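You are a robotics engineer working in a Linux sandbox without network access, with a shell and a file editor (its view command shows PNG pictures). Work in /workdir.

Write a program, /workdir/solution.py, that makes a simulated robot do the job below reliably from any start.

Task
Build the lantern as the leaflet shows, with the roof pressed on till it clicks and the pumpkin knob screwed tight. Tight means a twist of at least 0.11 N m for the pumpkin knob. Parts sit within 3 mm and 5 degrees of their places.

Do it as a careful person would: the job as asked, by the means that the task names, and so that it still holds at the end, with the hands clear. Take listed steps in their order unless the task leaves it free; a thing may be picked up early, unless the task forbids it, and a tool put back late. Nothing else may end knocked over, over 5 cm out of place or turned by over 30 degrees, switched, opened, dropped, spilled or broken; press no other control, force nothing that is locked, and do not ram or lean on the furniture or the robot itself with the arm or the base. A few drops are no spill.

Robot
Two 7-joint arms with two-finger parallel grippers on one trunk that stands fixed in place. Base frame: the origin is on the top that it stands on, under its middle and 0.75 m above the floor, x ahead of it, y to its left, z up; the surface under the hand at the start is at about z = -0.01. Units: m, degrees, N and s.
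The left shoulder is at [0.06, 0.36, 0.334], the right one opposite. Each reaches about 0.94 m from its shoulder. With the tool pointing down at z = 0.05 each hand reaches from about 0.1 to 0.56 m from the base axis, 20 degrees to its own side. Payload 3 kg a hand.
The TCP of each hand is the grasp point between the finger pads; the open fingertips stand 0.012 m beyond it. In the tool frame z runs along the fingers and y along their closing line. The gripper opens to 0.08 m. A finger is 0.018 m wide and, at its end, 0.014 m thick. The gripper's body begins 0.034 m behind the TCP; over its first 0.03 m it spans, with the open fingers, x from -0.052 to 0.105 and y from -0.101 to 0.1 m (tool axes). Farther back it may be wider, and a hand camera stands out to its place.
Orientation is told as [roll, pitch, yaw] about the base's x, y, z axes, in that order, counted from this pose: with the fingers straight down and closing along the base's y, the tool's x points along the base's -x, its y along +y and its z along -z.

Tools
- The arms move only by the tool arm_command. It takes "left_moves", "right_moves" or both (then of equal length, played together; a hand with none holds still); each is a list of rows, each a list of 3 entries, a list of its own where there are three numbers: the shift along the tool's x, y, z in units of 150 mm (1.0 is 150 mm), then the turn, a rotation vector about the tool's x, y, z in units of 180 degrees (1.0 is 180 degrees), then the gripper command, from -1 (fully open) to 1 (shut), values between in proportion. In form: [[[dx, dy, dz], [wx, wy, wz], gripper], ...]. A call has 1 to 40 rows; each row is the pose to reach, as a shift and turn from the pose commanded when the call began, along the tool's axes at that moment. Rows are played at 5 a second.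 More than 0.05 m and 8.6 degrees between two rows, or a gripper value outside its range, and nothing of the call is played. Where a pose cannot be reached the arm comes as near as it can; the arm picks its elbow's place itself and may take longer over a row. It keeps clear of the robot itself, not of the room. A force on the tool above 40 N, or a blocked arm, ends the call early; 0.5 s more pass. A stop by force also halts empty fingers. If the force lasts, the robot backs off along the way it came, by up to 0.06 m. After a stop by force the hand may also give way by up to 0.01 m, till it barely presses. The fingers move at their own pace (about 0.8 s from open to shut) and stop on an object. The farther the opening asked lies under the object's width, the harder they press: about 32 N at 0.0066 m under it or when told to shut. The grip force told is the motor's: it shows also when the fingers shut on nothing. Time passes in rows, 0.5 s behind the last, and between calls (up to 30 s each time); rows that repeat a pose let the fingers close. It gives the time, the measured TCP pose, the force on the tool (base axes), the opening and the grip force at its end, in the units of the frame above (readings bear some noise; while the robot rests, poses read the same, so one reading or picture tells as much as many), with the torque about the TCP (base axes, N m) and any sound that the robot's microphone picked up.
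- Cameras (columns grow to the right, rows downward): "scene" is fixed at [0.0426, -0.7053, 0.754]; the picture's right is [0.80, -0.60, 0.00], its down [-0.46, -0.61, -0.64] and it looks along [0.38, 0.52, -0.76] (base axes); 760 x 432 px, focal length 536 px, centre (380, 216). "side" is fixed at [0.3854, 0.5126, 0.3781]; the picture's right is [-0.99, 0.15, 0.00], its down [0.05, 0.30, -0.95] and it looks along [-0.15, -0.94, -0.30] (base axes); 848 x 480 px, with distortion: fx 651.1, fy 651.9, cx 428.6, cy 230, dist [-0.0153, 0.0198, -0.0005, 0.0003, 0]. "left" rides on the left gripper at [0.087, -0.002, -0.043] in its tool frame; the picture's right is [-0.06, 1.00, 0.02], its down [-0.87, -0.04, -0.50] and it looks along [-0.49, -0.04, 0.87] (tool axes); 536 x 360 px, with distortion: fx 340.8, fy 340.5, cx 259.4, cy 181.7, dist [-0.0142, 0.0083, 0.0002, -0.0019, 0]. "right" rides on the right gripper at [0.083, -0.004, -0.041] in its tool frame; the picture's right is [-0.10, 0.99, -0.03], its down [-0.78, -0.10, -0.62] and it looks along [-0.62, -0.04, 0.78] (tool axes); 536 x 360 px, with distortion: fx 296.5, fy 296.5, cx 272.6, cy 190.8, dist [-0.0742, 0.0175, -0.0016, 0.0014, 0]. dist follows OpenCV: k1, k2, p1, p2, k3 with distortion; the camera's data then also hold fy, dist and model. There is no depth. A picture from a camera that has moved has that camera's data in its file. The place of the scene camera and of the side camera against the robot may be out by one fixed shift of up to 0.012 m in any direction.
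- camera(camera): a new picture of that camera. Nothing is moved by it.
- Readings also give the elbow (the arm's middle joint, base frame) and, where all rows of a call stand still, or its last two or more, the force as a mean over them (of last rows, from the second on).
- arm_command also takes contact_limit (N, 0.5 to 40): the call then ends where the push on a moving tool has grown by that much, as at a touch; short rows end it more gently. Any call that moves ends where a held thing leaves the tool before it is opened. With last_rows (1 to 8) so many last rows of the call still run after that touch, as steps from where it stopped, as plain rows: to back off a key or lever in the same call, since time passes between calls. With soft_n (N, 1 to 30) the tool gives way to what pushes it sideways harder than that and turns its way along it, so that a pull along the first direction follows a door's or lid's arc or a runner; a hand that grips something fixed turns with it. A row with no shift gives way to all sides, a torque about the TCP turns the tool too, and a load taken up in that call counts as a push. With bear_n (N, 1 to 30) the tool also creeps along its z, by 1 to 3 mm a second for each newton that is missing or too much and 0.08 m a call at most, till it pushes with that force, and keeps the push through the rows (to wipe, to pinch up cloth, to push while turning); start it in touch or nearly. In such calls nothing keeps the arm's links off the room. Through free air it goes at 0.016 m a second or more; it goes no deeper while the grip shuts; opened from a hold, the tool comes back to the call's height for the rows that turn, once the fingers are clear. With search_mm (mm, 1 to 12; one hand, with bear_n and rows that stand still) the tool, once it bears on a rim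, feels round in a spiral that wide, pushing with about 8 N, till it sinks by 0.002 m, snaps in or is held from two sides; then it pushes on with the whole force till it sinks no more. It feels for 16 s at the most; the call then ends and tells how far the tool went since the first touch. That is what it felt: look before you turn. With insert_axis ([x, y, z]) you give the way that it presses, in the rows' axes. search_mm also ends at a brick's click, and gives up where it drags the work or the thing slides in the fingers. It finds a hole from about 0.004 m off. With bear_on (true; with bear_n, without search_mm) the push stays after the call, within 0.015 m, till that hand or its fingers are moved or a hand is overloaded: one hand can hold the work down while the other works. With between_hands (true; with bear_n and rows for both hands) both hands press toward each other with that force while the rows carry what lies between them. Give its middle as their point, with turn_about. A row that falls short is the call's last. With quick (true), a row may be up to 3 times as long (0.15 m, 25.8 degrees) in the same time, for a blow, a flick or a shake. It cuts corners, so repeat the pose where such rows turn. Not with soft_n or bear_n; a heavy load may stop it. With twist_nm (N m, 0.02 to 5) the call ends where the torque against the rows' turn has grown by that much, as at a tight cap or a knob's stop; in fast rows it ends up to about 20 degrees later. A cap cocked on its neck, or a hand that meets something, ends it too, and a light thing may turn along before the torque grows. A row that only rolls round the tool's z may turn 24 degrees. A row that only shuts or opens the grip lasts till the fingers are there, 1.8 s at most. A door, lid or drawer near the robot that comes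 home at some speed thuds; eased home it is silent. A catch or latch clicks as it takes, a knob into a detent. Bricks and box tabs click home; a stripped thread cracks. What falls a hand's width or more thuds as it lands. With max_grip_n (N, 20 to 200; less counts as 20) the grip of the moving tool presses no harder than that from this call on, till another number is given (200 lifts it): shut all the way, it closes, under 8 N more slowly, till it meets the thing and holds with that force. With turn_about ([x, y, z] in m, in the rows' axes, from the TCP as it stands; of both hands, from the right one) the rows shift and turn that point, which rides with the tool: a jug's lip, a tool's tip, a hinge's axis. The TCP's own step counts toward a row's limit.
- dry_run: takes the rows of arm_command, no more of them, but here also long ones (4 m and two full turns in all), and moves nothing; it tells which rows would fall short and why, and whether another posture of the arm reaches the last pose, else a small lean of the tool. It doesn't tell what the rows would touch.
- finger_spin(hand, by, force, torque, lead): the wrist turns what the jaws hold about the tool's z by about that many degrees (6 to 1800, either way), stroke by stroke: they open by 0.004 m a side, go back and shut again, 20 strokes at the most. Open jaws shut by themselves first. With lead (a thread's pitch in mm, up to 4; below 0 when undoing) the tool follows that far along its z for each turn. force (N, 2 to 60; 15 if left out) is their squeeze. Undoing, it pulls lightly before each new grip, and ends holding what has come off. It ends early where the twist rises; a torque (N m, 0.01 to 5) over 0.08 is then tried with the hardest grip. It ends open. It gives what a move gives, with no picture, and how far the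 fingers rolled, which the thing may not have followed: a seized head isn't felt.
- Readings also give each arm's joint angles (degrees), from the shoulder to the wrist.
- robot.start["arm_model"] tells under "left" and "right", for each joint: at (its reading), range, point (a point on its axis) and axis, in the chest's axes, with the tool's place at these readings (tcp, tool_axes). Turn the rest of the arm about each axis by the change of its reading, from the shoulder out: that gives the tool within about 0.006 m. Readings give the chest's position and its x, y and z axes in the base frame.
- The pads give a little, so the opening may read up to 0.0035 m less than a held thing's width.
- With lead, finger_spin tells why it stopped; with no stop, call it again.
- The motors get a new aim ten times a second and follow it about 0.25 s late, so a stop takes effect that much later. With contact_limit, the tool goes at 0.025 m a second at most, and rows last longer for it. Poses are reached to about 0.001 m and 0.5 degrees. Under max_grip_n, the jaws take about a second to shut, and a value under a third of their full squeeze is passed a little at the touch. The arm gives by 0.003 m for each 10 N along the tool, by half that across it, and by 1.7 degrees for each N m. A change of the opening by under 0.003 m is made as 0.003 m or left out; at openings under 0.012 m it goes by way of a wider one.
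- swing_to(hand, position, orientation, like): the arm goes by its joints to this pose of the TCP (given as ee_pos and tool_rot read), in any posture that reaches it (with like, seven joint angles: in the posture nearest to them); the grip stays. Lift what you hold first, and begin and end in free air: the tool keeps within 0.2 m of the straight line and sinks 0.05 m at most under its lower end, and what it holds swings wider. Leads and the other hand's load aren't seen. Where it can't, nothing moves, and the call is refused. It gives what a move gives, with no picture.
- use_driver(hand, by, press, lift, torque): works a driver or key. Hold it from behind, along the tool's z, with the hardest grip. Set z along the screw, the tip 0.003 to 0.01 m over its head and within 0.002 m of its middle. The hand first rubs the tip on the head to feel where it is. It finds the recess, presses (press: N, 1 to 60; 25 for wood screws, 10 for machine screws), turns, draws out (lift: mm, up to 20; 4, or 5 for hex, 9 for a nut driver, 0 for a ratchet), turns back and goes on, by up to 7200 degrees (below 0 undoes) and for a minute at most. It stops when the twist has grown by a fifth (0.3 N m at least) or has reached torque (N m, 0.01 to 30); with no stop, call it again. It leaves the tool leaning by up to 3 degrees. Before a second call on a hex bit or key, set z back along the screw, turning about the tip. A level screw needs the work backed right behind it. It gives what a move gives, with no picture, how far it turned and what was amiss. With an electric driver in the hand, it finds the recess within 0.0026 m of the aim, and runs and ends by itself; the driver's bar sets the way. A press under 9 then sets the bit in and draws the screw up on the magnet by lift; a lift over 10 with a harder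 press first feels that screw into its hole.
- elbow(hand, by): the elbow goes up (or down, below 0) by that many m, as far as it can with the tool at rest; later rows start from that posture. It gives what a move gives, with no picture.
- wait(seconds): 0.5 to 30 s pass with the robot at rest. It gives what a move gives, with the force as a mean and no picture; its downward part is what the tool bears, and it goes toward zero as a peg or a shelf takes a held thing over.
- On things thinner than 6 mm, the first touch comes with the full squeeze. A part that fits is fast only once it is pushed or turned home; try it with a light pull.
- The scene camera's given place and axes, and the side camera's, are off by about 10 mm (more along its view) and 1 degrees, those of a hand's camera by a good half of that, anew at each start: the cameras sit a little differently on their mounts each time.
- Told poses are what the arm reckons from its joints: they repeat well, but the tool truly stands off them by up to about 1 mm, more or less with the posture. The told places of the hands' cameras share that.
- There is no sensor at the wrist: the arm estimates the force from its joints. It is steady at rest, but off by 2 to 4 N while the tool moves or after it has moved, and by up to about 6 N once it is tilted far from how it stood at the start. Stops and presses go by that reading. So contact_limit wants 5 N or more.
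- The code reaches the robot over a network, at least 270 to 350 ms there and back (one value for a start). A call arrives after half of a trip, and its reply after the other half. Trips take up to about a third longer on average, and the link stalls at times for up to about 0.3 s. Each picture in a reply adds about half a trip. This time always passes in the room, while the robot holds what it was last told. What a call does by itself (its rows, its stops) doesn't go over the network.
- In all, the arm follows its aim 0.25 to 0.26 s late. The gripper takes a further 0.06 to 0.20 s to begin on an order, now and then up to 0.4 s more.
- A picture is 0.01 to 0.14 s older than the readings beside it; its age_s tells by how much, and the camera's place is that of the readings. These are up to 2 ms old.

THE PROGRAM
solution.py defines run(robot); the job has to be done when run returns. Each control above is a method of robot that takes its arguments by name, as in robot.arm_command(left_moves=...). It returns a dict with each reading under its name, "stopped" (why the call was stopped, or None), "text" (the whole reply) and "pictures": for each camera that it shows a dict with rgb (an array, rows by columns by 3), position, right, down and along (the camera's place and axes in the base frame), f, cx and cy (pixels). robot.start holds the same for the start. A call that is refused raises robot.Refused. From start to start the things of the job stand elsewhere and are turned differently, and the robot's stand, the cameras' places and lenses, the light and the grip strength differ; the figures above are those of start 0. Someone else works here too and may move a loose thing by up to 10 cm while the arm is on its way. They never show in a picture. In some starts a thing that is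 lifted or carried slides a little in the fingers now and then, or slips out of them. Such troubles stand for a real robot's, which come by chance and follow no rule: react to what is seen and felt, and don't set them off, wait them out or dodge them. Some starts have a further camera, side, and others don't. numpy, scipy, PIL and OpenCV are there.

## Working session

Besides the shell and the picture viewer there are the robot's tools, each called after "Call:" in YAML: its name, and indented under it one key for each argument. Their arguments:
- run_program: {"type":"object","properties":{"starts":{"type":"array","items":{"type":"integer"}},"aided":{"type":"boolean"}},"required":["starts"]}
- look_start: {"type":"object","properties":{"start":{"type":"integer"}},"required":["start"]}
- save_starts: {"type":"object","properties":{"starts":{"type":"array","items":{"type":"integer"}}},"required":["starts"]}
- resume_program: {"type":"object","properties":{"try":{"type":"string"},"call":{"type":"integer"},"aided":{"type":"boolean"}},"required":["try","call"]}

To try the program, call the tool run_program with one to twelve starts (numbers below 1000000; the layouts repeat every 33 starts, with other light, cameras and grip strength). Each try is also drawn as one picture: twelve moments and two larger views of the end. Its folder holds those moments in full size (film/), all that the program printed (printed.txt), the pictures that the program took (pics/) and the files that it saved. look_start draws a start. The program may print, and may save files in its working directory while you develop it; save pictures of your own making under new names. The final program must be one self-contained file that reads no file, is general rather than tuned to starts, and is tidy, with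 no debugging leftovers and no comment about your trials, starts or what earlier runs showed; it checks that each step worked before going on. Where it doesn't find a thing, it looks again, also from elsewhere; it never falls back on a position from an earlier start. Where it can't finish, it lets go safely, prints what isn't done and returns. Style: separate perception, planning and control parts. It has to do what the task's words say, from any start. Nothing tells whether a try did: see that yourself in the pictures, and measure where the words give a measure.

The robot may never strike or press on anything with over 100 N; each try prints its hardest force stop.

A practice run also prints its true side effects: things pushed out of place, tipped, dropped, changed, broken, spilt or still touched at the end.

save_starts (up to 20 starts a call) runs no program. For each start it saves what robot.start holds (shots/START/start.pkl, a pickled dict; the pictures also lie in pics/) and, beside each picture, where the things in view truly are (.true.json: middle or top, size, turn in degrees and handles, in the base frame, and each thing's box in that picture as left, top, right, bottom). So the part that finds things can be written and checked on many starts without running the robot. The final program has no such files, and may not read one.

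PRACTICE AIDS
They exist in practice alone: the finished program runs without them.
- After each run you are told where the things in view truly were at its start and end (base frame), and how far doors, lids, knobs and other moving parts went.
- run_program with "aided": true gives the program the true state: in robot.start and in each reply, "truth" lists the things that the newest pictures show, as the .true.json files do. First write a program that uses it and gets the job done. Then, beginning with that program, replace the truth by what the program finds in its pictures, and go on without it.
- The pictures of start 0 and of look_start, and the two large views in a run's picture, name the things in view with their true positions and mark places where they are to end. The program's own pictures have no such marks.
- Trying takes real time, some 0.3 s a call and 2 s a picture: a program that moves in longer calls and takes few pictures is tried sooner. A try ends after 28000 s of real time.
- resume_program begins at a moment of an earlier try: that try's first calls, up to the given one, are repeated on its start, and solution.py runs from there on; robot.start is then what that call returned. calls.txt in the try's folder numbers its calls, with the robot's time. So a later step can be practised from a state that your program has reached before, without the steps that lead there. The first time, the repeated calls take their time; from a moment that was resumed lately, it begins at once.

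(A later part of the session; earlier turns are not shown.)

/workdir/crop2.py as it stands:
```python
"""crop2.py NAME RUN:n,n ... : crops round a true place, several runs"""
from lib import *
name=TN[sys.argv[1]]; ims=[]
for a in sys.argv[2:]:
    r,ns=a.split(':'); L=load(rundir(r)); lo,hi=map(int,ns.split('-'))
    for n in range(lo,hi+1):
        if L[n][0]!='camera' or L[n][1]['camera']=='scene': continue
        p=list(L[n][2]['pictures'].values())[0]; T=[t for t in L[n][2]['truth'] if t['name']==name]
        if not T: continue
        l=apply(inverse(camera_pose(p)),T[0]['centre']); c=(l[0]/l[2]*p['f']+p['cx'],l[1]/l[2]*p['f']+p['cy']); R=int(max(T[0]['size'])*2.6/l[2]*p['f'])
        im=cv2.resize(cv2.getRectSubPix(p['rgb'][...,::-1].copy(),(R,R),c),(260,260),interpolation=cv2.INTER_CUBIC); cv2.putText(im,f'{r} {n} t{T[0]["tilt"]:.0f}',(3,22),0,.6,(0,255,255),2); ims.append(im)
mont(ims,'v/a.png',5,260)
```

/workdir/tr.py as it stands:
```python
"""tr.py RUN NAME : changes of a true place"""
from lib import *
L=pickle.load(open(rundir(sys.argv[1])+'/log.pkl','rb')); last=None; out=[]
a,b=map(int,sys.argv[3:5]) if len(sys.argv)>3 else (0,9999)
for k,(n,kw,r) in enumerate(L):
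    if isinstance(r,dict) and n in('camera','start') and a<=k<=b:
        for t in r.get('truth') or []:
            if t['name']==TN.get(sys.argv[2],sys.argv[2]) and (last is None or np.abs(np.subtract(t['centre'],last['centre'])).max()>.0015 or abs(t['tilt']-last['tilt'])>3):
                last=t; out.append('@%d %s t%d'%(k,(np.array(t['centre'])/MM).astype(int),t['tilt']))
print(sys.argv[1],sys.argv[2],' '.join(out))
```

```bash
cd /workdir && python3 tr.py 37_6 knob 540 1066 | cut -c1-1500; ./seg 37_6 551 835 'camera|swing_to|dry_run' | cut -c1-200 | grep -v '^update.*candle=.*roof=.*holder' | head -120
```

```text
37_6 knob @550 [  62 -476    6] t0 @580 [  15 -501    4] t142 @698 [ 388 -161   50] t129 @711 [ 386 -161    4] t139 @725 [ 356 -326  187] t139 @729 [ 355 -328  155] t139 @733 [ 354 -328  151] t140 @749 [ 355 -328  154] t140 @757 [ 355 -329  151] t140 @822 [ 354 -329  184] t141 @825 [ 355 -330  153] t141 @828 [ 354 -330  151] t141 @853 [ 355 -329  183] t142 @857 [ 354 -329  154] t142 @861 [ 355 -329  151] t142 @888 [257 -83  45] t143 @896 [258 -85   4] t142 @922 [399  -4 222] t51 @932 [400   0 222] t50 @939 [399   2 222] t50 @967 [397   7 219] t50 @983 [465 -94   4] t142 @1028 [ 435 -106    7] t69
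update frame=37/47~10+57/96~39 holder=60/69~1+23/23~0 knob=14/14~0+0/0~0 green=0/0~0+18/22~3 *roof=208/221~12+87/94~7
seated roof [[-0.3 0.07 0.08] [-0.2 -0.01 -0.06] [-0.3 -0.02 -0.07] [-0.21 0.08 0.1]]
STEP knob at 551 cpu 279
PLAN knob [('right' 'knob' 5.3 30 [-2.0 -5.0 19.0] [0.3 0.7 -0.7] [-89 18 -6 -170 22 142 5]) ('right' 'knob' 5.3 30 [-2.0 -5.0 19.0] [0.3 0.7 -0.7] [-89 18 -6 -170 22 142 5])]
#552 go R [0.4454 -0.495 0.2365] [-1.9 -24.9 125.6] q [ 19 -6 -44 137 11 69 -155] F [1.9 -2.3 2.0] 0.07 g 0.043 0.1
update *knob=49/56~7
Setback: the right arm cannot go on from this posture
STEP knob at 561 cpu 290
PLAN knob [('right' 'knob' 4.8 30 [-0.0 -10.0 19.0] [0.0 0.7 -0.7] [-90 17 0 -170 0 143 0]) ('right' 'knob' 4.8 30 [-0.0 -10.0 19.0] [0.0 0.7 -0.7] [-90 17 0 -170 0 143 0])]
#562 go R [0.0384 -0.5385 0.0713] [-10.9 43.4 -127.5] q [-80 5 -22 165 10 55 12] F [-0.9 -0.9 1.4] 0.07 g 0.043 0.0
update *knob=52/56~4
#567 go R [0.0624 -0.5086 0.0325] [0.0 43.9 -89.9] q [-87 12 -2 168 1 44 -1] F [-0.2 -3.1 2.5] 0.07 g 0.043 0.0
update *knob=56/67~11
#570 go R [0.0621 -0.4868 0.0108] [0.0 43.9 -89.9] q [-87 17 -2 170 2 37 -1] F [-0.5 -3.1 2.8] 0.04 g 0.043 0.2
#571 go R [0.0621 -0.4869 0.0108] [-0.1 43.9 -89.9] q [-87 17 -2 170 2 37 -1] F [-0.6 -3.2 2.9] 0.03 g 0.0293 38.6
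#572 go R [0.0623 -0.5362 0.0762] [-0.1 43.9 -89.9] q [-86 3 -4 166 1 56 0] F [-0.5 -1.8 1.7] 0.05 g 0.0293 38.7
STEP knob at 572 cpu 306
#573 go R [0.0622 -0.5356 0.0963] [-0.1 43.9 -89.9] q [-86 -2 -4 166 0 60 0] F [-0.9 -1.3 0.4] 0.09 g 0.0 30.2 {'stopped': 'stopped in row 2 (right hand): the held thing left the tool; the commanded p
SLIP knob [ 320. -140. 36.]
truth [{'name': 'pumpkin knob' 'centre': [0.015 -0.501 0.004] 'size': [0.031 0.031 0.029] 'yaw': 93.0 'tilt': 142 'foot_top_z': [-0.018 0.026]}]
#581 go R [0.3279 -0.1351 0.055] [-0.2 44.0 30.0] q [ 34 24 4 133 4 66 5] F [-0.4 -1.0 1.4] -0.02 g 0.0425 0.0
Setback: the knob slipped out of the fingers
STEP knob at 581 cpu 307
find knob [0.6 0.52 0.52 0.5 ]
find knob [0.]
find knob [0.]
find knob [0.]
STEP knob at 608 cpu 319
PLAN knob [None None]
Setback: neither hand has room to get the knob to its seat
STEP knob at 608 cpu 388
PLAN knob [None None]
Setback: neither hand has room to get the knob to its seat
STEP knob at 608 cpu 455
PLAN knob [None None]
update *frame=141/222~77 holder=552/574~11 yellow=37/37~0 roof=521/591~68 *knob=0/112~7
update *frame=141/221~76 holder=552/574~10 yellow=37/37~0 roof=521/591~68 *knob=3/105~0
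find knob [0.87 0.4 0.31 0.31]
update frame=140/221~77 holder=554/575~11 yellow=37/37~0 roof=523/591~66 knob=33/33~0
Setback: neither hand has room to get the knob to its seat
STEP knob at 676 cpu 541
PLAN knob [('right' 'knob' 2.9 30 [-1.0 -2.0 16.0] [0.3 0.5 -0.8] [-99 16 -8 -171 19 149 -7]) ('right' 'knob' 2.9 30 [-1.0 -2.0 16.0] [0.3 0.5 -0.8] [-99 16 -8 -171 19 149 -7])]
#677 go R [0.0463 -0.7684 0.411] [1.8 15.4 -87.5] q [-89 -17 -3 123 0 90 -4] F [0.9 0.6 1.1] 0.07 g 0.0425 0.1
update *knob=42/52~8
#682 go R [0.0042 -0.5189 0.0316] [-0.2 36.0 -120.1] q [-97 9 -13 170 12 37 -3] F [-1.1 -2.5 3.0] 0.12 g 0.0425 0.1
update *knob=34/76~25
update *knob=40/76~16
#685 go R [0.0122 -0.5043 0.0079] [-0.2 36.0 -120.2] q [-98 15 -9 171 19 31 -7] F [-1.3 -3.2 2.8] 0.03 g 0.0425 0.1
#686 go R [0.0122 -0.5042 0.0078] [-0.2 36.0 -120.2] q [-98 16 -9 171 19 31 -7] F [-1.4 -3.2 2.8] 0.03 g 0.0307 39.2
#687 go R [-0.0081 -0.5389 0.0787] [-0.2 36.0 -120.1] q [-97 -2 -17 168 4 49 3] F [0.1 0.7 0.4] 0.1 g 0.0307 39.1
STEP knob at 687 cpu 563
update frame=16/47~31 *knob=17/54~15
update frame=20/47~27 *knob=20/54~14
#699 go R [0.3901 -0.1577 0.0125] [0.0 35.9 89.9] q [ 56 28 -14 139 -29 43 -22] F [0.9 -0.5 2.2] 0.03 g 0.0295 39.2
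#700 go R [0.3898 -0.1579 0.0077] [0.0 35.9 89.9] q [ 56 28 -14 138 -29 43 -22] F [1.3 -0.1 3.2] -0.08 g 0.0295 38.9
#701 go R [0.3898 -0.1579 0.0077] [0.0 35.9 89.9] q [ 56 28 -14 138 -29 43 -22] F [1.3 0.0 3.4] -0.07 g 0.0435 0.1
#702 go R [0.3902 -0.1312 0.059] [0.0 35.9 89.9] q [ 57 22 -13 137 -27 51 -24] F [0.4 -1.1 0.6] 0.05 g 0.0435 0.1
STEP knob at 702 cpu 564
PLAN knob [('left' 'knob' 0.2 30 [0.0 0.0 16.0] [0.0 0.0 -1.0] [-58 42 0 -110 0 152 62]) None]
#703 go L [0.4907 0.3596 0.5392] [0.0 -4.8 -0.1] q [ 0 -25 0 115 0 85 0] F [-0.3 -0.7 0.1] 0.09 g 0.0432 0.0
#704 go R [0.3895 -0.132 0.0685] [0.0 35.9 90.0] q [ 57 20 -13 138 -27 52 -24] F [0.1 -0.3 -0.2] 0.02 g 0.0435 0.1
update frame=59/108~49 roof=8/11~3 *knob=29/43~7
#713 go L [0.3861 -0.1601 0.0383] [0.2 0.0 -119.9] q [ 57 38 1 112 -1 30 -61] F [-0.4 -1.7 1.6] 0.05 g 0.0432 0.1
update frame=18/45~23 *knob=30/56~18
update frame=17/45~24 *knob=26/56~21
#716 go L [0.3862 -0.1603 0.0083] [0.2 0.0 -119.9] q [ 57 42 1 110 -2 28 -61] F [-0.1 -0.9 0.6] -0.02 g 0.0432 0.1
#717 go L [0.3862 -0.1603 0.0082] [0.2 0.0 -119.9] q [ 57 42 1 110 -2 28 -61] F [-0.2 -1.0 0.7] -0.03 g 0.0305 38.8
#718 go L [0.3859 -0.1604 0.0933] [0.2 0.0 -119.9] q [ 57 31 1 113 -1 36 -62] F [0.5 -0.8 0.0] -0.11 g 0.0305 39.2
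STEP knob at 718 cpu 565
update frame=32/43~11+45/82~37 holder=44/52~2+2/2~0 green=0/0~0+20/20~0 *roof=200/209~9+87/96~8 *knob=23/57~21+10/20~3
update frame=32/43~11+45/82~37 holder=44/52~2+2/2~0 green=0/0~0+20/20~0 *roof=200/209~9+87/96~8 *knob=24/58~21+9/19~4
misfit knob [[-1.19 -2.05 -31.84] [-1.19 -2.05 -31.84] [-1.19 -2.05 -31.88] [-1.19 -2.05 -31.8]]
#727 go L [0.3553 -0.3271 0.1591] [0.0 -0.1 -114.7] q [ 65 47 3 74 -2 59 -47] F [-0.4 -1.9 2.3] -0.01 g 0.0305 38.6
update frame=38/53~15+46/82~36 holder=21/25~1+2/2~0 green=0/0~0+20/20~0 *roof=212/229~17+84/96~11 *knob=23/58~21+5/15~3
update frame=38/53~15+46/82~36 holder=21/25~1+2/2~0 green=0/0~0+20/20~0 *roof=211/229~18+83/96~12 *knob=24/53~19+3/14~4
misfit knob [[0.26 -0.27 -4.19] [0.26 -0.27 -4.16] [0.26 -0.27 -4.22] [0.26 -0.27 -4.13]]
#731 go L [0.3551 -0.3279 0.1554] [0.0 0.0 -114.7] q [ 65 47 3 73 -2 59 -47] F [0.7 -0.5 1.1] -0.06 g 0.0305 39.5
update frame=40/55~15+45/82~37 holder=22/23~0+2/2~0 green=0/0~0+19/20~1 *roof=213/232~19+83/90~7 *knob=22/58~22+4/15~3
update frame=40/55~15+46/82~36 holder=22/23~0+2/2~0 green=0/0~0+18/20~2 *roof=213/232~19+83/90~7 *knob=28/54~16+1/14~6
misfit knob [[0.4 0.53 -0.83] [0.4 0.53 -0.82] [0.4 0.53 -0.88] [0.4 0.53 -0.78]]
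#735 go L [0.3561 -0.3279 0.1555] [-0.2 0.0 -114.7] q [ 64 48 3 73 -3 60 -47] F [0.2 0.0 2.2] 0.1 g 0.0305 38.8
update frame=39/56~17+47/82~35 holder=21/23~0+2/2~0 green=0/0~0+19/20~1 *roof=207/231~23+80/90~9 *knob=26/56~19+4/15~4
update frame=39/56~17+46/82~36 holder=21/23~0+2/2~0 green=0/0~0+18/20~2 *roof=209/231~21+80/90~9 *knob=28/52~13+2/15~6
misfit knob [[-0.15 0.71 -0.75] [-0.15 0.71 -0.73] [-0.15 0.71 -0.74] [-0.15 0.71 -0.73]]
#739 go L [0.356 -0.3272 0.1555] [-0.2 0.0 -114.7] q [ 64 47 3 73 -3 60 -47] F [-0.8 -0.6 3.3] 0.02 g 0.0305 38.5
update frame=38/56~18+47/82~35 holder=21/23~0+2/2~0 green=0/0~0+19/20~1 *roof=213/231~17+83/90~7 *knob=23/53~20+4/14~3
update frame=38/56~18+47/82~35 holder=21/23~0+2/2~0 green=0/0~0+19/20~1 *roof=211/230~17+84/91~7 *knob=27/53~15+3/13~4
misfit knob [[-0.24 -0.09 -0.86] [-0.24 -0.09 -0.81] [-0.24 -0.09 -0.87] [-0.24 -0.09 -0.8]]
#743 go L [0.3561 -0.3275 0.1555] [0.0 -0.1 -114.7] q [ 64 47 3 74 -3 59 -47] F [-1.1 1.7 14.7] 0.02 g 0.0305 38.7
update frame=41/56~15+47/82~35 holder=20/23~0+2/2~0 green=0/0~0+19/20~1 *roof=215/232~16+79/90~10 *knob=29/54~15+1/13~6
update frame=41/56~15+47/82~35 holder=20/23~0+2/2~0 green=0/0~0+19/20~1 *roof=215/231~16+79/90~10 *knob=30/54~14+1/13~6
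depth knob [[-0.65 0.08 -3.7] [-0.65 0.08 -3.63] [-0.65 0.08 -3.78] [-0.65 0.08 -3.55]]
#747 go L [0.3556 -0.327 0.1581] [-0.2 0.0 -114.7] q [ 64 47 4 73 -3 60 -47] F [-0.6 -0.8 1.3] -0.07 g 0.0305 38.4
update frame=37/54~17+46/82~36 holder=20/23~0+2/2~0 green=0/0~0+19/20~1 *roof=215/230~14+84/96~10 *knob=27/53~16+2/15~6
update frame=37/54~17+46/82~36 holder=20/23~0+2/2~0 green=0/0~0+18/20~2 *roof=214/230~15+85/96~10 *knob=26/53~17+2/15~6
misfit knob [[-0.35 -0.82 -0.1] [-0.35 -0.82 -0.06] [-0.35 -0.82 -0.12] [-0.35 -0.82 -0.04]]
#751 go L [0.355 -0.3277 0.1586] [-0.3 0.3 -114.6] q [ 66 47 2 73 -1 60 -47] F [-1.5 -0.8 2.0] 0.11 g 0.0305 38.5
update frame=34/53~19+46/82~36 holder=21/23~0+2/2~0 green=0/0~0+19/20~1 *roof=216/230~14+82/96~13 *knob=30/53~13+3/16~5
update frame=34/53~19+46/82~36 holder=21/23~0+2/2~0 green=0/0~0+19/20~1 *roof=215/230~15+83/96~12 *knob=25/53~18+3/16~5
misfit knob [[0.61 -0.36 -4.53] [0.61 -0.36 -4.59] [0.61 -0.36 -4.52] [0.61 -0.36 -4.6]]
#755 go L [0.3558 -0.3281 0.1554] [-0.2 0.2 -114.6] q [ 65 48 2 73 -2 60 -47] F [-0.8 -0.2 4.2] 0.04 g 0.0305 39.1
update frame=37/55~18+47/82~35 holder=21/23~0+2/2~0 green=0/0~0+20/20~0 *roof=213/233~18+81/90~8 *knob=29/53~13+1/15~7
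update frame=37/55~18+47/82~35 holder=21/23~0+2/2~0 green=0/0~0+19/20~1 *roof=213/233~18+80/90~9 *knob=30/53~12+1/15~7
misfit knob [[-0.45 0.24 -1.24] [-0.45 0.24 -1.25] [-0.45 0.24 -1.26] [-0.45 0.24 -1.23]]
#759 go L [0.3555 -0.3283 0.1553] [-0.6 0.1 -114.6] q [ 65 48 2 72 -2 60 -47] F [-1.3 -1.8 4.4] 0.12 g 0.0305 38.8
update frame=38/53~15+46/82~36 holder=22/23~0+2/2~0 green=0/0~0+20/20~0 *roof=212/232~18+81/89~7 *knob=27/55~17+2/16~6
update frame=38/53~15+46/82~36 holder=22/23~0+2/2~0 green=0/0~0+20/20~0 *roof=210/232~20+81/89~7 *knob=27/54~16+2/16~6
misfit knob [[-0.12 0.11 -1.25] [-0.12 0.11 -1.1] [-0.12 0.11 -1.13] [-0.12 0.11 -1.23]]
#763 go L [0.3554 -0.3282 0.1553] [0.0 0.1 -114.8] q [ 65 48 2 73 -2 60 -47] F [0.5 0.9 6.7] 0.07 g 0.0305 38.9
update frame=36/53~17+47/82~35 holder=23/25~0+2/2~0 green=0/0~0+19/20~1 *roof=216/234~17+82/89~7 *knob=31/56~15+2/13~6
update frame=36/53~17+47/82~35 holder=23/25~0+2/2~0 green=0/0~0+19/20~1 *roof=216/234~17+82/89~7 *knob=28/56~17+2/13~6
misfit knob [[0.19 0.49 -1.24] [0.19 0.49 -1.25] [0.19 0.49 -1.34] [0.19 0.49 -1.15]]
#767 go L [0.3556 -0.3278 0.1553] [-0.5 0.3 -114.8] q [ 65 48 3 72 -2 60 -47] F [-1.4 2.4 7.6] -0.02 g 0.0305 38.8
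update frame=38/55~17+47/82~35 holder=22/24~0+1/1~0 green=0/0~0+20/20~0 *roof=209/232~22+80/90~9 *knob=31/52~11+1/16~7
update frame=38/55~17+47/82~35 holder=22/24~0+1/1~0 green=0/0~0+20/20~0 *roof=209/232~22+80/90~9 *knob=28/51~11+1/16~7
misfit knob [[-0.17 -0.22 -1.43] [-0.17 -0.22 -1.35] [-0.17 -0.22 -1.34] [-0.17 -0.22 -1.45]]
#771 go L [0.3558 -0.3282 0.1553] [0.1 0.1 -114.9] q [ 65 48 3 73 -3 59 -47] F [-0.3 0.7 9.1] 0.04 g 0.0305 39.0
update frame=37/53~16+47/82~35 holder=21/24~0+1/1~0 green=0/0~0+20/20~0 *roof=211/234~22+82/90~7 *knob=32/53~11+1/12~6
update frame=37/53~16+47/82~35 holder=21/24~0+1/1~0 green=0/0~0+20/20~0 *roof=211/234~22+81/89~7 *knob=31/54~13+1/12~6
misfit knob [[-0.13 0.52 -1.52] [-0.13 0.52 -1.5] [-0.13 0.52 -1.63] [-0.13 0.52 -1.38]]
```

```bash
cd /workdir && python3 crop2.py knob 37_6:581-725 37_6:885-925 37_6:983-1060
```

```text
Traceback (most recent call last):
  File "/workdir/crop2.py", line 11, in <module>
    im=cv2.resize(cv2.getRectSubPix(p['rgb'][...,::-1].copy(),(R,R),c),(260,260),interpolation=cv2.INTER_CUBIC); cv2.putText(im,f'{r} {n} t{T[0]["tilt"]:.0f}',(3,22),0,.6,(0,255,255),2); ims.append(im)
                  ~~~~~~~~~~~~~~~~~^^^^^^^^^^^^^^^^^^^^^^^^^^^^^^^^^^^
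cv2.error: OpenCV(4.12.0) /io/opencv/modules/core/src/matrix.cpp:246: error: (-215:Assertion failed) s >= 0 in function 'setSize'
```

View /workdir/v/a.png

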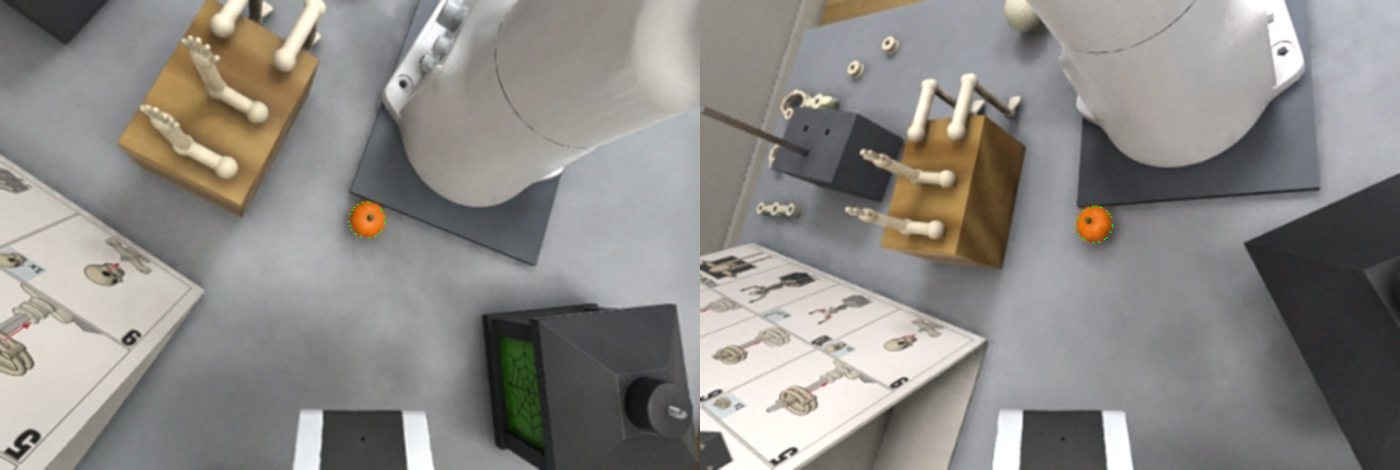

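```bash
cd /workdir && sed -i 's/^        im=cv2.resize/        if l[2]<.03 or not(0<c[0]<536 and 0<c[1]<360): continue\n        im=cv2.resize/; s/mont(ims,.v\/a.png.,5,260)/mont(ims,"v\/a.png",7,200)/' crop2.py && python3 crop2.py knob 37_6:581-725 37_6:885-925 37_6:983-1060
```

```text
(no output)
```

View /workdir/v/a.png

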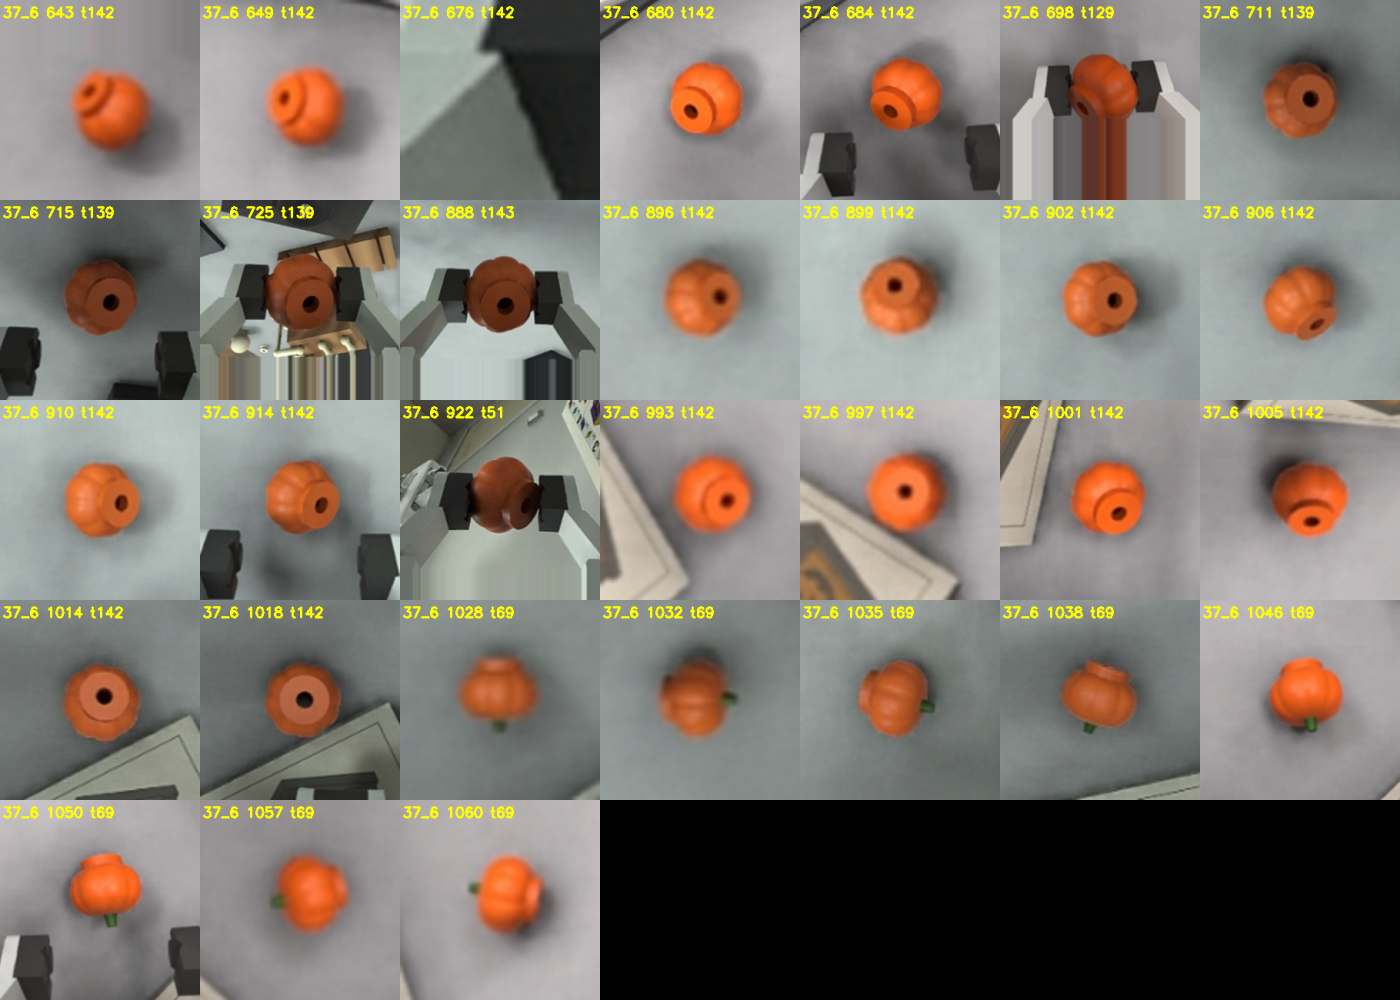

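```bash
cd /workdir && ./seg 37_43 60 480 'camera|swing_to|update|STEP|Setback' | cut -c1-330 | head -50; echo; ./seg 37_53 420 780 'camera|swing_to|update|STEP|Setback|find' | cut -c1-230 | head -70
```

```text
find frame [0.94 0.12 0.11 0.1 ]
find holder [0.68 0.08 0.04]
find roof [0.99 0.33 0.22 0.14]
find candle [0.82 0.36 0.3 0.28]
find knob [0.85 0.4 0.33 0.24]
PLAN candle [None None]
PLAN candle [None None]
PLAN shove [('right' 'candle' 6.3 41 [7.0 -5.0 53.0] [-0.7 0.4 -0.6] [-43 11 0 -169 -12 130 13])]
#68 go R [0.0445 -0.6693 0.4002] [-0.6 30.6 -90.7] q [-89 -24 -2 131 -2 104 -1] F [2.7 0.1 2.1] 0.28 g 0.054 0.0
#73 dry_run right {'right hand would fall short': "row 5 (row 5: the arm would meet the robot's body; short by 0.005 m and 0.0 degrees; no clear posture reaches the last pose from here; it does with the tool turned by [9.0 11.0 -3
PLAN shove [('right' 'candle' 6.7 41 [9.0 -2.0 52.0] [-0.9 0.1 -0.5] [-20 19 -7 -164 -17 122 21])]
#74 go R [0.188 -0.4918 0.0978] [-15.5 49.0 -52.1] q [-45 4 5 161 -7 66 11] F [-0.2 2.2 3.2] -0.12 g 0.054 0.0
#75 go R [0.1878 -0.4914 0.1175] [-15.5 48.9 -52.1] q [-45 -1 5 161 -6 70 10] F [-0.3 2.4 2.6] 0.02 g 0.054 0.1
#80 dry_run right {'right hand would fall short': "row 5 (row 5: the arm would meet the robot's body; short by 0.01 m and 0.0 degrees; no clear posture reaches the last pose from here; it does with the tool turned by [6.0 -7.0 -12
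PLAN shove [('right' 'candle' 11.2 41 [7.0 -5.0 53.0] [-0.7 0.3 -0.6] [-53 13 12 -168 -20 127 29])]
#81 go R [0.2076 -0.4657 0.0826] [-36.0 54.6 -50.6] q [-19 15 -4 154 -12 72 19] F [-0.3 1.7 1.6] 0.12 g 0.054 0.1
#82 go R [0.2074 -0.4657 0.113] [-35.9 54.5 -50.5] q [-19 8 -4 156 -12 77 18] F [1.3 3.2 1.4] 0.26 g 0.054 0.0
#87 dry_run right {'right hand would fall short': "row 5 (row 5: the arm would meet the robot's body; short by 0.005 m and 0.0 degrees; no clear posture reaches the last pose from here; it does with the tool turned by [3.0 14.0 4.
PLAN shove [('right' 'candle' 13.1 41 [9.0 -1.0 52.0] [-0.9 0.1 -0.5] [-28 19 2 -165 -24 121 25])]
#88 go R [0.1938 -0.4839 0.0949] [-29.3 46.0 -61.8] q [-47 6 12 160 -11 67 23] F [0.7 3.0 1.6] 0.28 g 0.054 0.0
#89 go R [0.1938 -0.4836 0.1148] [-29.3 46.0 -61.8] q [-47 1 12 160 -9 71 22] F [-0.5 1.8 1.3] 0.01 g 0.054 0.0
#93 dry_run right {'right hand would fall short': "row 5 (row 5: the arm would meet the robot's body; short by 0.015 m and 0.0 degrees; no clear posture reaches the last pose from here; it does with the tool turned by [14.0 10.0 -
PLAN shove [('right' 'candle' 18.4 41 [7.0 -5.0 53.0] [-0.7 0.4 -0.6] [-43 11 0 -169 -12 130 13])]
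#94 go R [0.209 -0.4591 0.0826] [-36.2 54.5 -45.8] q [-26 14 6 155 -16 72 21] F [0.6 2.1 0.8] 0.14 g 0.054 0.0
#95 go R [0.2086 -0.4587 0.0925] [-36.1 54.4 -45.8] q [-26 12 6 156 -16 74 21] F [-0.2 1.9 2.7] 0.22 g 0.054 0.2
#100 dry_run right {'right hand would fall short': "row 5 (row 5: the arm would meet the robot's body; short by 0.005 m and 0.0 degrees; no clear posture reaches the last pose from here; it does with the tool turned by [9.0 11.0 -
PLAN shove [('right' 'candle' 18.7 41 [2.0 0.0 52.0] [-0.8 0.3 -0.5] [-39 19 3 -164 -18 121 25])]
#101 go R [0.1875 -0.4915 0.0972] [-15.3 49.0 -51.8] q [-36 4 -4 161 -7 66 10] F [-1.1 -0.3 1.8] -0.2 g 0.054 0.1
#102 go R [0.1872 -0.4913 0.1176] [-15.2 49.0 -51.8] q [-36 -1 -4 161 -7 70 10] F [0.1 1.1 1.4] 0.01 g 0.054 0.1
#106 dry_run right {'right hand would fall short': "row 5 (row 5: the arm would meet the robot's body; short by 0.011 m and 0.0 degrees; no clear posture reaches the last pose from here; it does with the tool turned by [16.0 7.0 -
PLAN candle [None None]
#109 go R [0.1966 -0.476 0.1227] [-36.1 54.4 -60.7] q [-37 7 7 156 -11 80 20] F [-0.3 2.9 2.3] 0.18 g 0.054 0.0
PLAN shove [('right' 'candle' 15.0 41 [7.0 -6.0 53.0] [-0.7 0.4 -0.6] [-42 13 -2 -168 -10 128 25])]
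#174 go R [0.0396 -0.7632 0.4204] [-1.2 12.0 -91.1] q [-89 -20 -2 125 -2 87 0] F [2.2 1.9 0.6] -0.03 g 0.054 0.0
#180 dry_run right {}
#181 go R [0.1595 -0.4769 0.0696] [-29.5 46.2 -72.3] q [-41 9 -2 164 -8 61 24] F [0.8 1.7 2.7] 0.02 g 0.054 0.2 {'stopped': "stopped in row 11 (right hand): the force on the tool changed by as much as was asked; the commanded pose
#182 go R [0.1993 -0.5035 0.1061] [-29.6 46.2 -72.4] q [-40 6 -1 156 -6 71 23] F [0.9 2.4 2.9] 0.08 g 0.054 0.2
#185 go R [0.1994 -0.5036 0.1453] [-29.5 46.2 -72.3] q [-40 -2 -1 157 -6 78 22] F [3.3 3.7 3.4] 0.19 g 0.054 0.1
find candle [0.83 0.21 0.18 0.14]
PLAN candle [None None]
PLAN candle [None None]
PLAN shove [('right' 'candle' 15.1 41 [1.0 0.0 53.0] [-0.6 0.5 -0.6] [-44 13 -2 -169 -7 128 25])]
#321 go R [0.0048 -0.7604 0.4199] [-1.3 11.7 -96.0] q [-94 -20 -3 125 -2 87 0] F [1.6 0.0 2.4] -0.12 g 0.054 0.1
#326 dry_run right {'right hand would fall short': "row 5 (row 5: the arm would meet the robot's body; short by 0.005 m and 0.0 degrees; no clear posture reaches the last pose from here; it does with the tool turned by [-2.0 10.0 
PLAN candle [None None]
#328 go R [0.1788 -0.4946 0.1354] [-29.5 46.1 -77.2] q [-44 -3 0 160 -4 75 23] F [0.3 -0.1 1.2] -0.12 g 0.054 0.1
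PLAN candle [None None]
PLAN shove [('right' 'candle' 7.2 41 [4.0 -7.0 53.0] [-0.4 0.6 -0.7] [41 42 -68 -169 55 114 -11])]
#450 go R [-0.0298 -0.753 0.4204] [-1.4 11.9 -101.2] q [-99 -20 -2 125 -2 87 0] F [1.0 -0.3 4.5] -0.08 g 0.054 0.2
#459 dry_run right {'right hand would fall short': "row 5 (row 5: the arm would meet the robot's body; short by 0.004 m and 0.0 degrees; no clear posture reaches the last pose from here; it does with the tool turned by [0.0 12.0 9

seated roof [[0.26 -0.09 0.37] [0.04 -0.05 -0.29] [0.18 0.04 0.0] [0.13 -0.18 0.08]]
PLAN knob [('right' 'knob' 7.0 30 [-2.0 -6.0 21.0] [0.1 0.3 -1.0] [-81 27 -26 -164 -131 195 -51]) ('right' 'knob' 7.0 30 [-2.0 -6.0 21.0] [0.1 0.3 -1.0] [-81 27 -26 -164 -131 195 -51])]
#423 go R [0.3277 -0.4211 0.1549] [59.0 -18.7 28.1] q [-87 8 51 150 28 79 -92] F [2.1 -2.3 3.4] 0.2 g 0.0426 0.2
#435 dry_run right {'right hand would fall short': "row 4 5 (row 4: the arm would meet the robot's body; short by 0.016 m and 0.0 degrees; no clear posture reaches the last pose from here; it does with the tool turned by [13.0 7.0
PLAN knob [('right' 'knob' 8.3 30 [-3.0 -5.0 18.0] [0.4 0.7 -0.6] [-137 23 27 -168 0 137 13]) ('right' 'knob' 8.3 30 [-3.0 -5.0 18.0] [0.4 0.7 -0.6] [-137 23 27 -168 0 137 13])]
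#436 go R [0.0687 -0.5058 0.0994] [-0.1 -17.8 74.9] q [ -45 16 -56 161 -152 -31 -23] F [-0.6 0.6 -0.4] 0.01 g 0.0426 0.1
#443 dry_run right {'right hand would fall short': "row 5 (row 5: the arm would meet the robot's body; short by 0.008 m and 0.0 degrees; no clear posture reaches the last pose from here; it does with the tool turned by [5.0 8.0 12
PLAN knob [('right' 'knob' 8.9 30 [1.0 -5.0 16.0] [0.0 0.3 -0.9] [-83 29 -15 -159 -149 195 -55]) ('right' 'knob' 8.9 30 [1.0 -5.0 16.0] [0.0 0.3 -0.9] [-83 29 -15 -159 -149 195 -55])]
#444 go R [0.0409 -0.5367 0.0685] [-0.2 51.9 -120.2] q [-142 12 33 161 5 60 9] F [0.8 -0.5 -0.6] 0.16 g 0.0426 0.1
#445 go R [0.017 -0.5781 0.106] [-0.2 51.9 -120.1] q [-142 8 32 154 6 70 8] F [1.1 -1.2 -0.4] 0.06 g 0.0426 0.1
#452 dry_run right {'right hand would fall short': "row 4 5 (row 4: the arm would meet the robot's body; short by 0.008 m and 0.0 degrees; no clear posture reaches the last pose from here; it does with the tool turned by [7.0 12.0
PLAN knob [('right' 'knob' 11.0 30 [-0.0 -6.0 21.0] [0.0 0.3 -1.0] [-70 27 -28 -163 -137 195 -51]) ('right' 'knob' 11.0 30 [-0.0 -6.0 21.0] [0.0 0.3 -1.0] [-70 27 -28 -163 -137 195 -51])]
#453 go R [0.0743 -0.5067 0.0949] [-8.3 -17.7 107.5] q [ -60 15 -35 158 -161 -31 -39] F [0.1 -0.1 -1.8] 0.09 g 0.0426 0.2
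#457 dry_run right {'right hand would fall short': "row 4 5 (row 4: the arm would meet the robot's body; short by 0.005 m and 0.0 degrees; no clear posture reaches the last pose from here; it does with the tool turned by [11.0 10.
PLAN knob [('right' 'knob' 14.2 30 [-4.0 -5.0 18.0] [0.5 0.6 -0.6] [-130 21 21 -169 11 138 -3]) ('right' 'knob' 14.2 30 [-4.0 -5.0 18.0] [0.5 0.6 -0.6] [-130 21 21 -169 11 138 -3])]
#458 go R [0.0771 -0.5064 0.1002] [-0.1 -18.2 90.1] q [ -37 16 -56 160 -156 -32 -27] F [-2.4 0.9 0.2] 0.0 g 0.0426 0.1
#465 dry_run right {'right hand would fall short': "row 5 (row 5: the arm would meet the robot's body; short by 0.011 m and 0.0 degrees; no clear posture reaches the last pose from here; it does with the tool turned by [3.0 9.0 12
PLAN shove [('right' 'knob' 5.4 0 [-2.0 6.0 46.0] [0.4 0.7 -0.6] [-119 11 16 -172 14 132 21])]
#466 go R [0.0341 -0.5329 0.0679] [12.6 51.4 -110.1] q [-129 10 17 161 11 60 -4] F [1.3 -1.3 0.3] 0.18 g 0.0 25.1
#467 go R [0.0199 -0.5519 0.0869] [12.5 51.4 -110.1] q [-129 8 16 158 10 66 -4] F [1.4 -0.5 0.1] 0.03 g 0.0 24.5
#472 dry_run right {'right hand would fall short': "row 3 4 5 (row 3: the arm would meet the robot's body; short by 0.005 m and 0.0 degrees; no clear posture reaches the last pose from here; it does with the tool turned by [17.0 1
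PLAN shove [('right' 'knob' 5.8 0 [5.0 4.0 47.0] [0.3 0.7 -0.6] [-117 11 20 -171 9 131 -43])]
#473 go R [0.044 -0.5256 0.0974] [-21.1 48.0 -146.1] q [-123 2 17 164 10 65 22] F [2.3 -0.4 0.9] 0.36 g 0.0 24.7
#474 go R [0.0249 -0.5593 0.1285] [-21.1 48.0 -146.1] q [-123 0 16 158 9 73 22] F [0.1 0.5 0.4] -0.05 g 0.0 24.3
#480 dry_run right {}
#481 go R [0.0738 -0.4909 0.0645] [42.6 32.0 -49.1] q [-110 7 13 169 10 56 -44] F [0.2 -0.5 1.9] 0.23 g 0.0 24.9
#484 go R [0.0814 -0.4693 0.0461] [42.6 32.0 -49.1] q [-112 11 16 171 11 49 -44] F [2.1 -0.6 1.2] 0.22 g 0.0 25.1
#485 go R [0.0813 -0.4693 0.0462] [42.6 32.0 -49.2] q [-112 11 16 171 11 49 -44] F [2.0 -0.6 1.2] 0.21 g 0.0 24.6
#486 go R [0.0815 -0.4695 0.0451] [42.6 32.0 -49.2] q [-112 11 16 171 11 49 -44] F [2.0 -1.7 0.5] 0.18 g 0.0 24.6
#487 go R [0.0815 -0.4695 0.0447] [42.6 32.0 -49.2] q [-112 11 16 171 10 49 -44] F [2.6 -1.5 4.5] 0.25 g 0.0 24.8
#488 go R [0.0386 -0.512 0.0438] [42.6 32.0 -49.2] q [-114 14 10 163 3 54 -44] F [1.5 -1.1 1.5] 0.29 g 0.0 24.8
#489 go R [0.0387 -0.5121 0.0439] [42.6 32.0 -49.2] q [-114 14 10 163 3 54 -44] F [1.5 -1.1 1.4] 0.3 g 0.0 25.0
#490 go R [0.0266 -0.5449 0.0874] [42.6 32.0 -49.2] q [-114 7 9 159 3 65 -45] F [1.8 -0.7 1.8] 0.18 g 0.0 23.7
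PLAN knob [('right' 'knob' 11.6 30 [-1.0 -5.0 16.0] [-0.0 0.3 -0.9] [-77 29 -19 -159 -149 195 -11]) ('right' 'knob' 11.6 30 [-1.0 -5.0 16.0] [-0.0 0.3 -0.9] [-77 29 -19 -159 -149 195 -11])]
#511 go R [0.1881 -0.4918 0.1375] [-39.0 41.2 -60.5] q [-28 -4 -1 162 -17 75 28] F [-0.3 -3.3 4.1] -0.33 g 0.0431 0.0
#521 dry_run right {'right hand would fall short': "row 3 4 5 (row 3: the arm would meet the robot's body; short by 0.014 m and 0.0 degrees; no clear posture reaches the last pose from here; it does with the tool turned by [6.0 13
PLAN knob [('right' 'knob' 13.4 30 [-4.0 -9.0 19.0] [0.3 0.7 -0.7] [-36 -81 -123 -165 -78 90 77]) ('right' 'knob' 13.4 30 [-4.0 -9.0 19.0] [0.3 0.7 -0.7] [-36 -81 -123 -165 -78 90 77])]
#522 go R [0.0736 -0.5072 0.0949] [8.3 -17.9 63.4] q [ -52 16 -40 158 -161 -31 4] F [-0.4 -1.3 -1.0] 0.02 g 0.0431 0.1
#533 dry_run right {'right hand would fall short': "row 4 5 (row 4: the arm would meet the robot's body; short by 0.015 m and 0.0 degrees; no clear posture reaches the last pose from here; it does with the tool turned by [8.0 7.0 
PLAN shove [('right' 'knob' 5.8 0 [4.0 5.0 47.0] [0.1 0.8 -0.6] [-117 11 20 -171 9 131 -43])]
#534 go R [0.0398 -0.5329 0.0776] [-11.0 43.3 -136.9] q [ -33 -77 -106 161 -60 92 75] F [0.7 -1.5 0.0] 0.22 g 0.0 26.2
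#535 go R [0.0214 -0.5627 0.1131] [-11.0 43.3 -136.9] q [-31 -78 -98 156 -53 96 74] F [0.4 -1.6 0.8] 0.09 g 0.0 26.8
#540 dry_run right {}
#541 go R [0.0729 -0.4916 0.0644] [42.3 31.8 -49.4] q [-108 7 11 169 11 55 -45] F [1.5 -1.9 0.5] 0.25 g 0.0 26.3
#544 go R [0.0805 -0.4697 0.0455] [42.3 31.8 -49.4] q [-112 11 16 171 11 49 -44] F [2.5 -0.5 0.9] 0.46 g 0.0 26.7
#545 go R [0.0805 -0.4698 0.0455] [42.3 31.8 -49.4] q [-112 11 16 171 11 49 -44] F [2.6 -0.5 0.9] 0.46 g 0.0 26.5
#546 go R [0.0807 -0.4697 0.0445] [42.3 31.8 -49.4] q [-112 11 15 171 11 48 -44] F [2.0 -1.3 0.8] 0.56 g 0.0 26.3
#547 go R [0.0807 -0.4697 0.0443] [42.3 31.8 -49.4] q [-112 11 15 171 11 48 -44] F [2.3 -1.4 5.1] 0.57 g 0.0 26.5
#548 go R [0.0379 -0.5116 0.0433] [42.3 31.8 -49.4] q [-113 14 9 163 3 54 -44] F [0.1 0.0 0.8] 0.07 g 0.0 26.3
#549 go R [0.0379 -0.5116 0.0434] [42.3 31.8 -49.4] q [-113 14 9 163 3 54 -44] F [0.1 0.0 0.8] 0.08 g 0.0 26.5
#550 go R [0.0258 -0.5448 0.0866] [42.3 31.8 -49.4] q [-113 7 8 159 4 65 -45] F [1.7 0.1 0.0] 0.31 g 0.0 26.8
PLAN knob [('right' 'knob' 4.6 30 [5.0 -2.0 21.0] [-0.1 0.2 -1.0] [-107 22 -1 -163 22 127 17]) ('right' 'knob' 4.6 30 [5.0 -2.0 21.0] [-0.1 0.2 -1.0] [-107 22 -1 -163 22 127 17])]
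#565 go R [0.1702 -0.5051 0.139] [-38.7 41.2 -60.5] q [-34 -5 0 163 -20 74 26] F [-0.3 -0.6 2.3] -0.02 g 0.0431 0.1
#573 dry_run right {'right hand would fall short': "row 5 (row 5: the arm would meet the robot's body; short by 0.012 m and 0.0 degrees; no clear posture reaches the last pose from here; it does with the tool turned by [8.0 3.0 12
PLAN knob [('right' 'knob' 6.9 30 [-1.0 -1.0 21.0] [-0.3 0.0 -0.9] [-96 17 -10 -169 37 137 -23]) ('right' 'knob' 6.9 30 [-1.0 -1.0 21.0] [-0.3 0.0 -0.9] [-96 17 -10 -169 37 137 -23])]
#574 go R [0.0141 -0.548 0.067] [-27.2 52.6 -161.5] q [-105 16 -8 154 15 68 20] F [0.6 -0.6 0.8] 0.18 g 0.0431 0.2
#578 dry_run right {'right hand would fall short': "row 5 (row 5: the arm would meet the robot's body; short by 0.008 m and 0.0 degrees; no clear posture reaches the last pose from here; it does with the tool turned by [5.0 10.0 1
PLAN knob [('right' 'knob' 9.0 30 [5.0 -1.0 21.0] [-0.2 0.1 -1.0] [-110 21 0 -164 22 128 1]) ('right' 'knob' 9.0 30 [5.0 -1.0 21.0] [-0.2 0.1 -1.0] [-110 21 0 -164 22 128 1])]
#579 go R [0.0112 -0.5355 0.0738] [15.6 44.9 -114.8] q [-94 6 -22 164 19 58 -13] F [0.5 -1.0 0.7] 0.16 g 0.0431 0.1
#583 dry_run right {'right hand would fall short': "row 5 (row 5: the arm would meet the robot's body; short by 0.012 m and 0.0 degrees; no clear posture reaches the last pose from here; it does with the tool turned by [6.0 6.0 12
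PLAN knob [('right' 'knob' 10.6 30 [3.0 -2.0 20.0] [-0.4 0.2 -0.9] [-116 16 11 -170 15 140 25]) ('right' 'knob' 10.6 30 [3.0 -2.0 20.0] [-0.4 0.2 -0.9] [-116 16 11 -170 15 140 25])]
#584 go R [0.0112 -0.545 0.0691] [-4.7 56.5 -136.3] q [-107 14 -8 155 16 67 4] F [1.8 -0.5 0.7] 0.15 g 0.0431 0.2
#588 dry_run right {'right hand would fall short': "row 4 5 (row 4: the arm would meet the robot's body; short by 0.007 m and 0.0 degrees; no clear posture reaches the last pose from here; it does with the tool turned by [10.0 5.0
PLAN shove [('right' 'knob' 4.0 0 [34.0 1.0 20.0] [-0.4 0.4 -0.8] [-97 8 2 -172 9 132 -39])]
#589 go R [0.0252 -0.5433 0.079] [-22.1 41.6 -153.2] q [-112 4 3 163 11 58 26] F [0.8 -0.2 0.7] 0.14 g 0.0 28.0
#594 dry_run right {}
#595 go R [0.0591 -0.5017 0.0679] [34.8 34.4 -53.7] q [-101 4 4 169 7 54 -38] F [2.4 -2.5 2.0] 0.37 g 0.0 27.8
#598 go R [0.0648 -0.4813 0.0475] [34.8 34.4 -53.7] q [-100 8 4 172 8 48 -39] F [2.8 -1.1 2.8] 0.38 g 0.0 27.7
#599 go R [0.0647 -0.4812 0.0476] [34.8 34.4 -53.7] q [-100 8 4 172 8 48 -39] F [2.9 -1.2 2.7] 0.39 g 0.0 28.4
#600 go R [0.0647 -0.4812 0.0474] [34.8 34.4 -53.7] q [-100 8 4 172 8 48 -39] F [1.8 -0.5 6.4] 0.25 g 0.0 27.9
```

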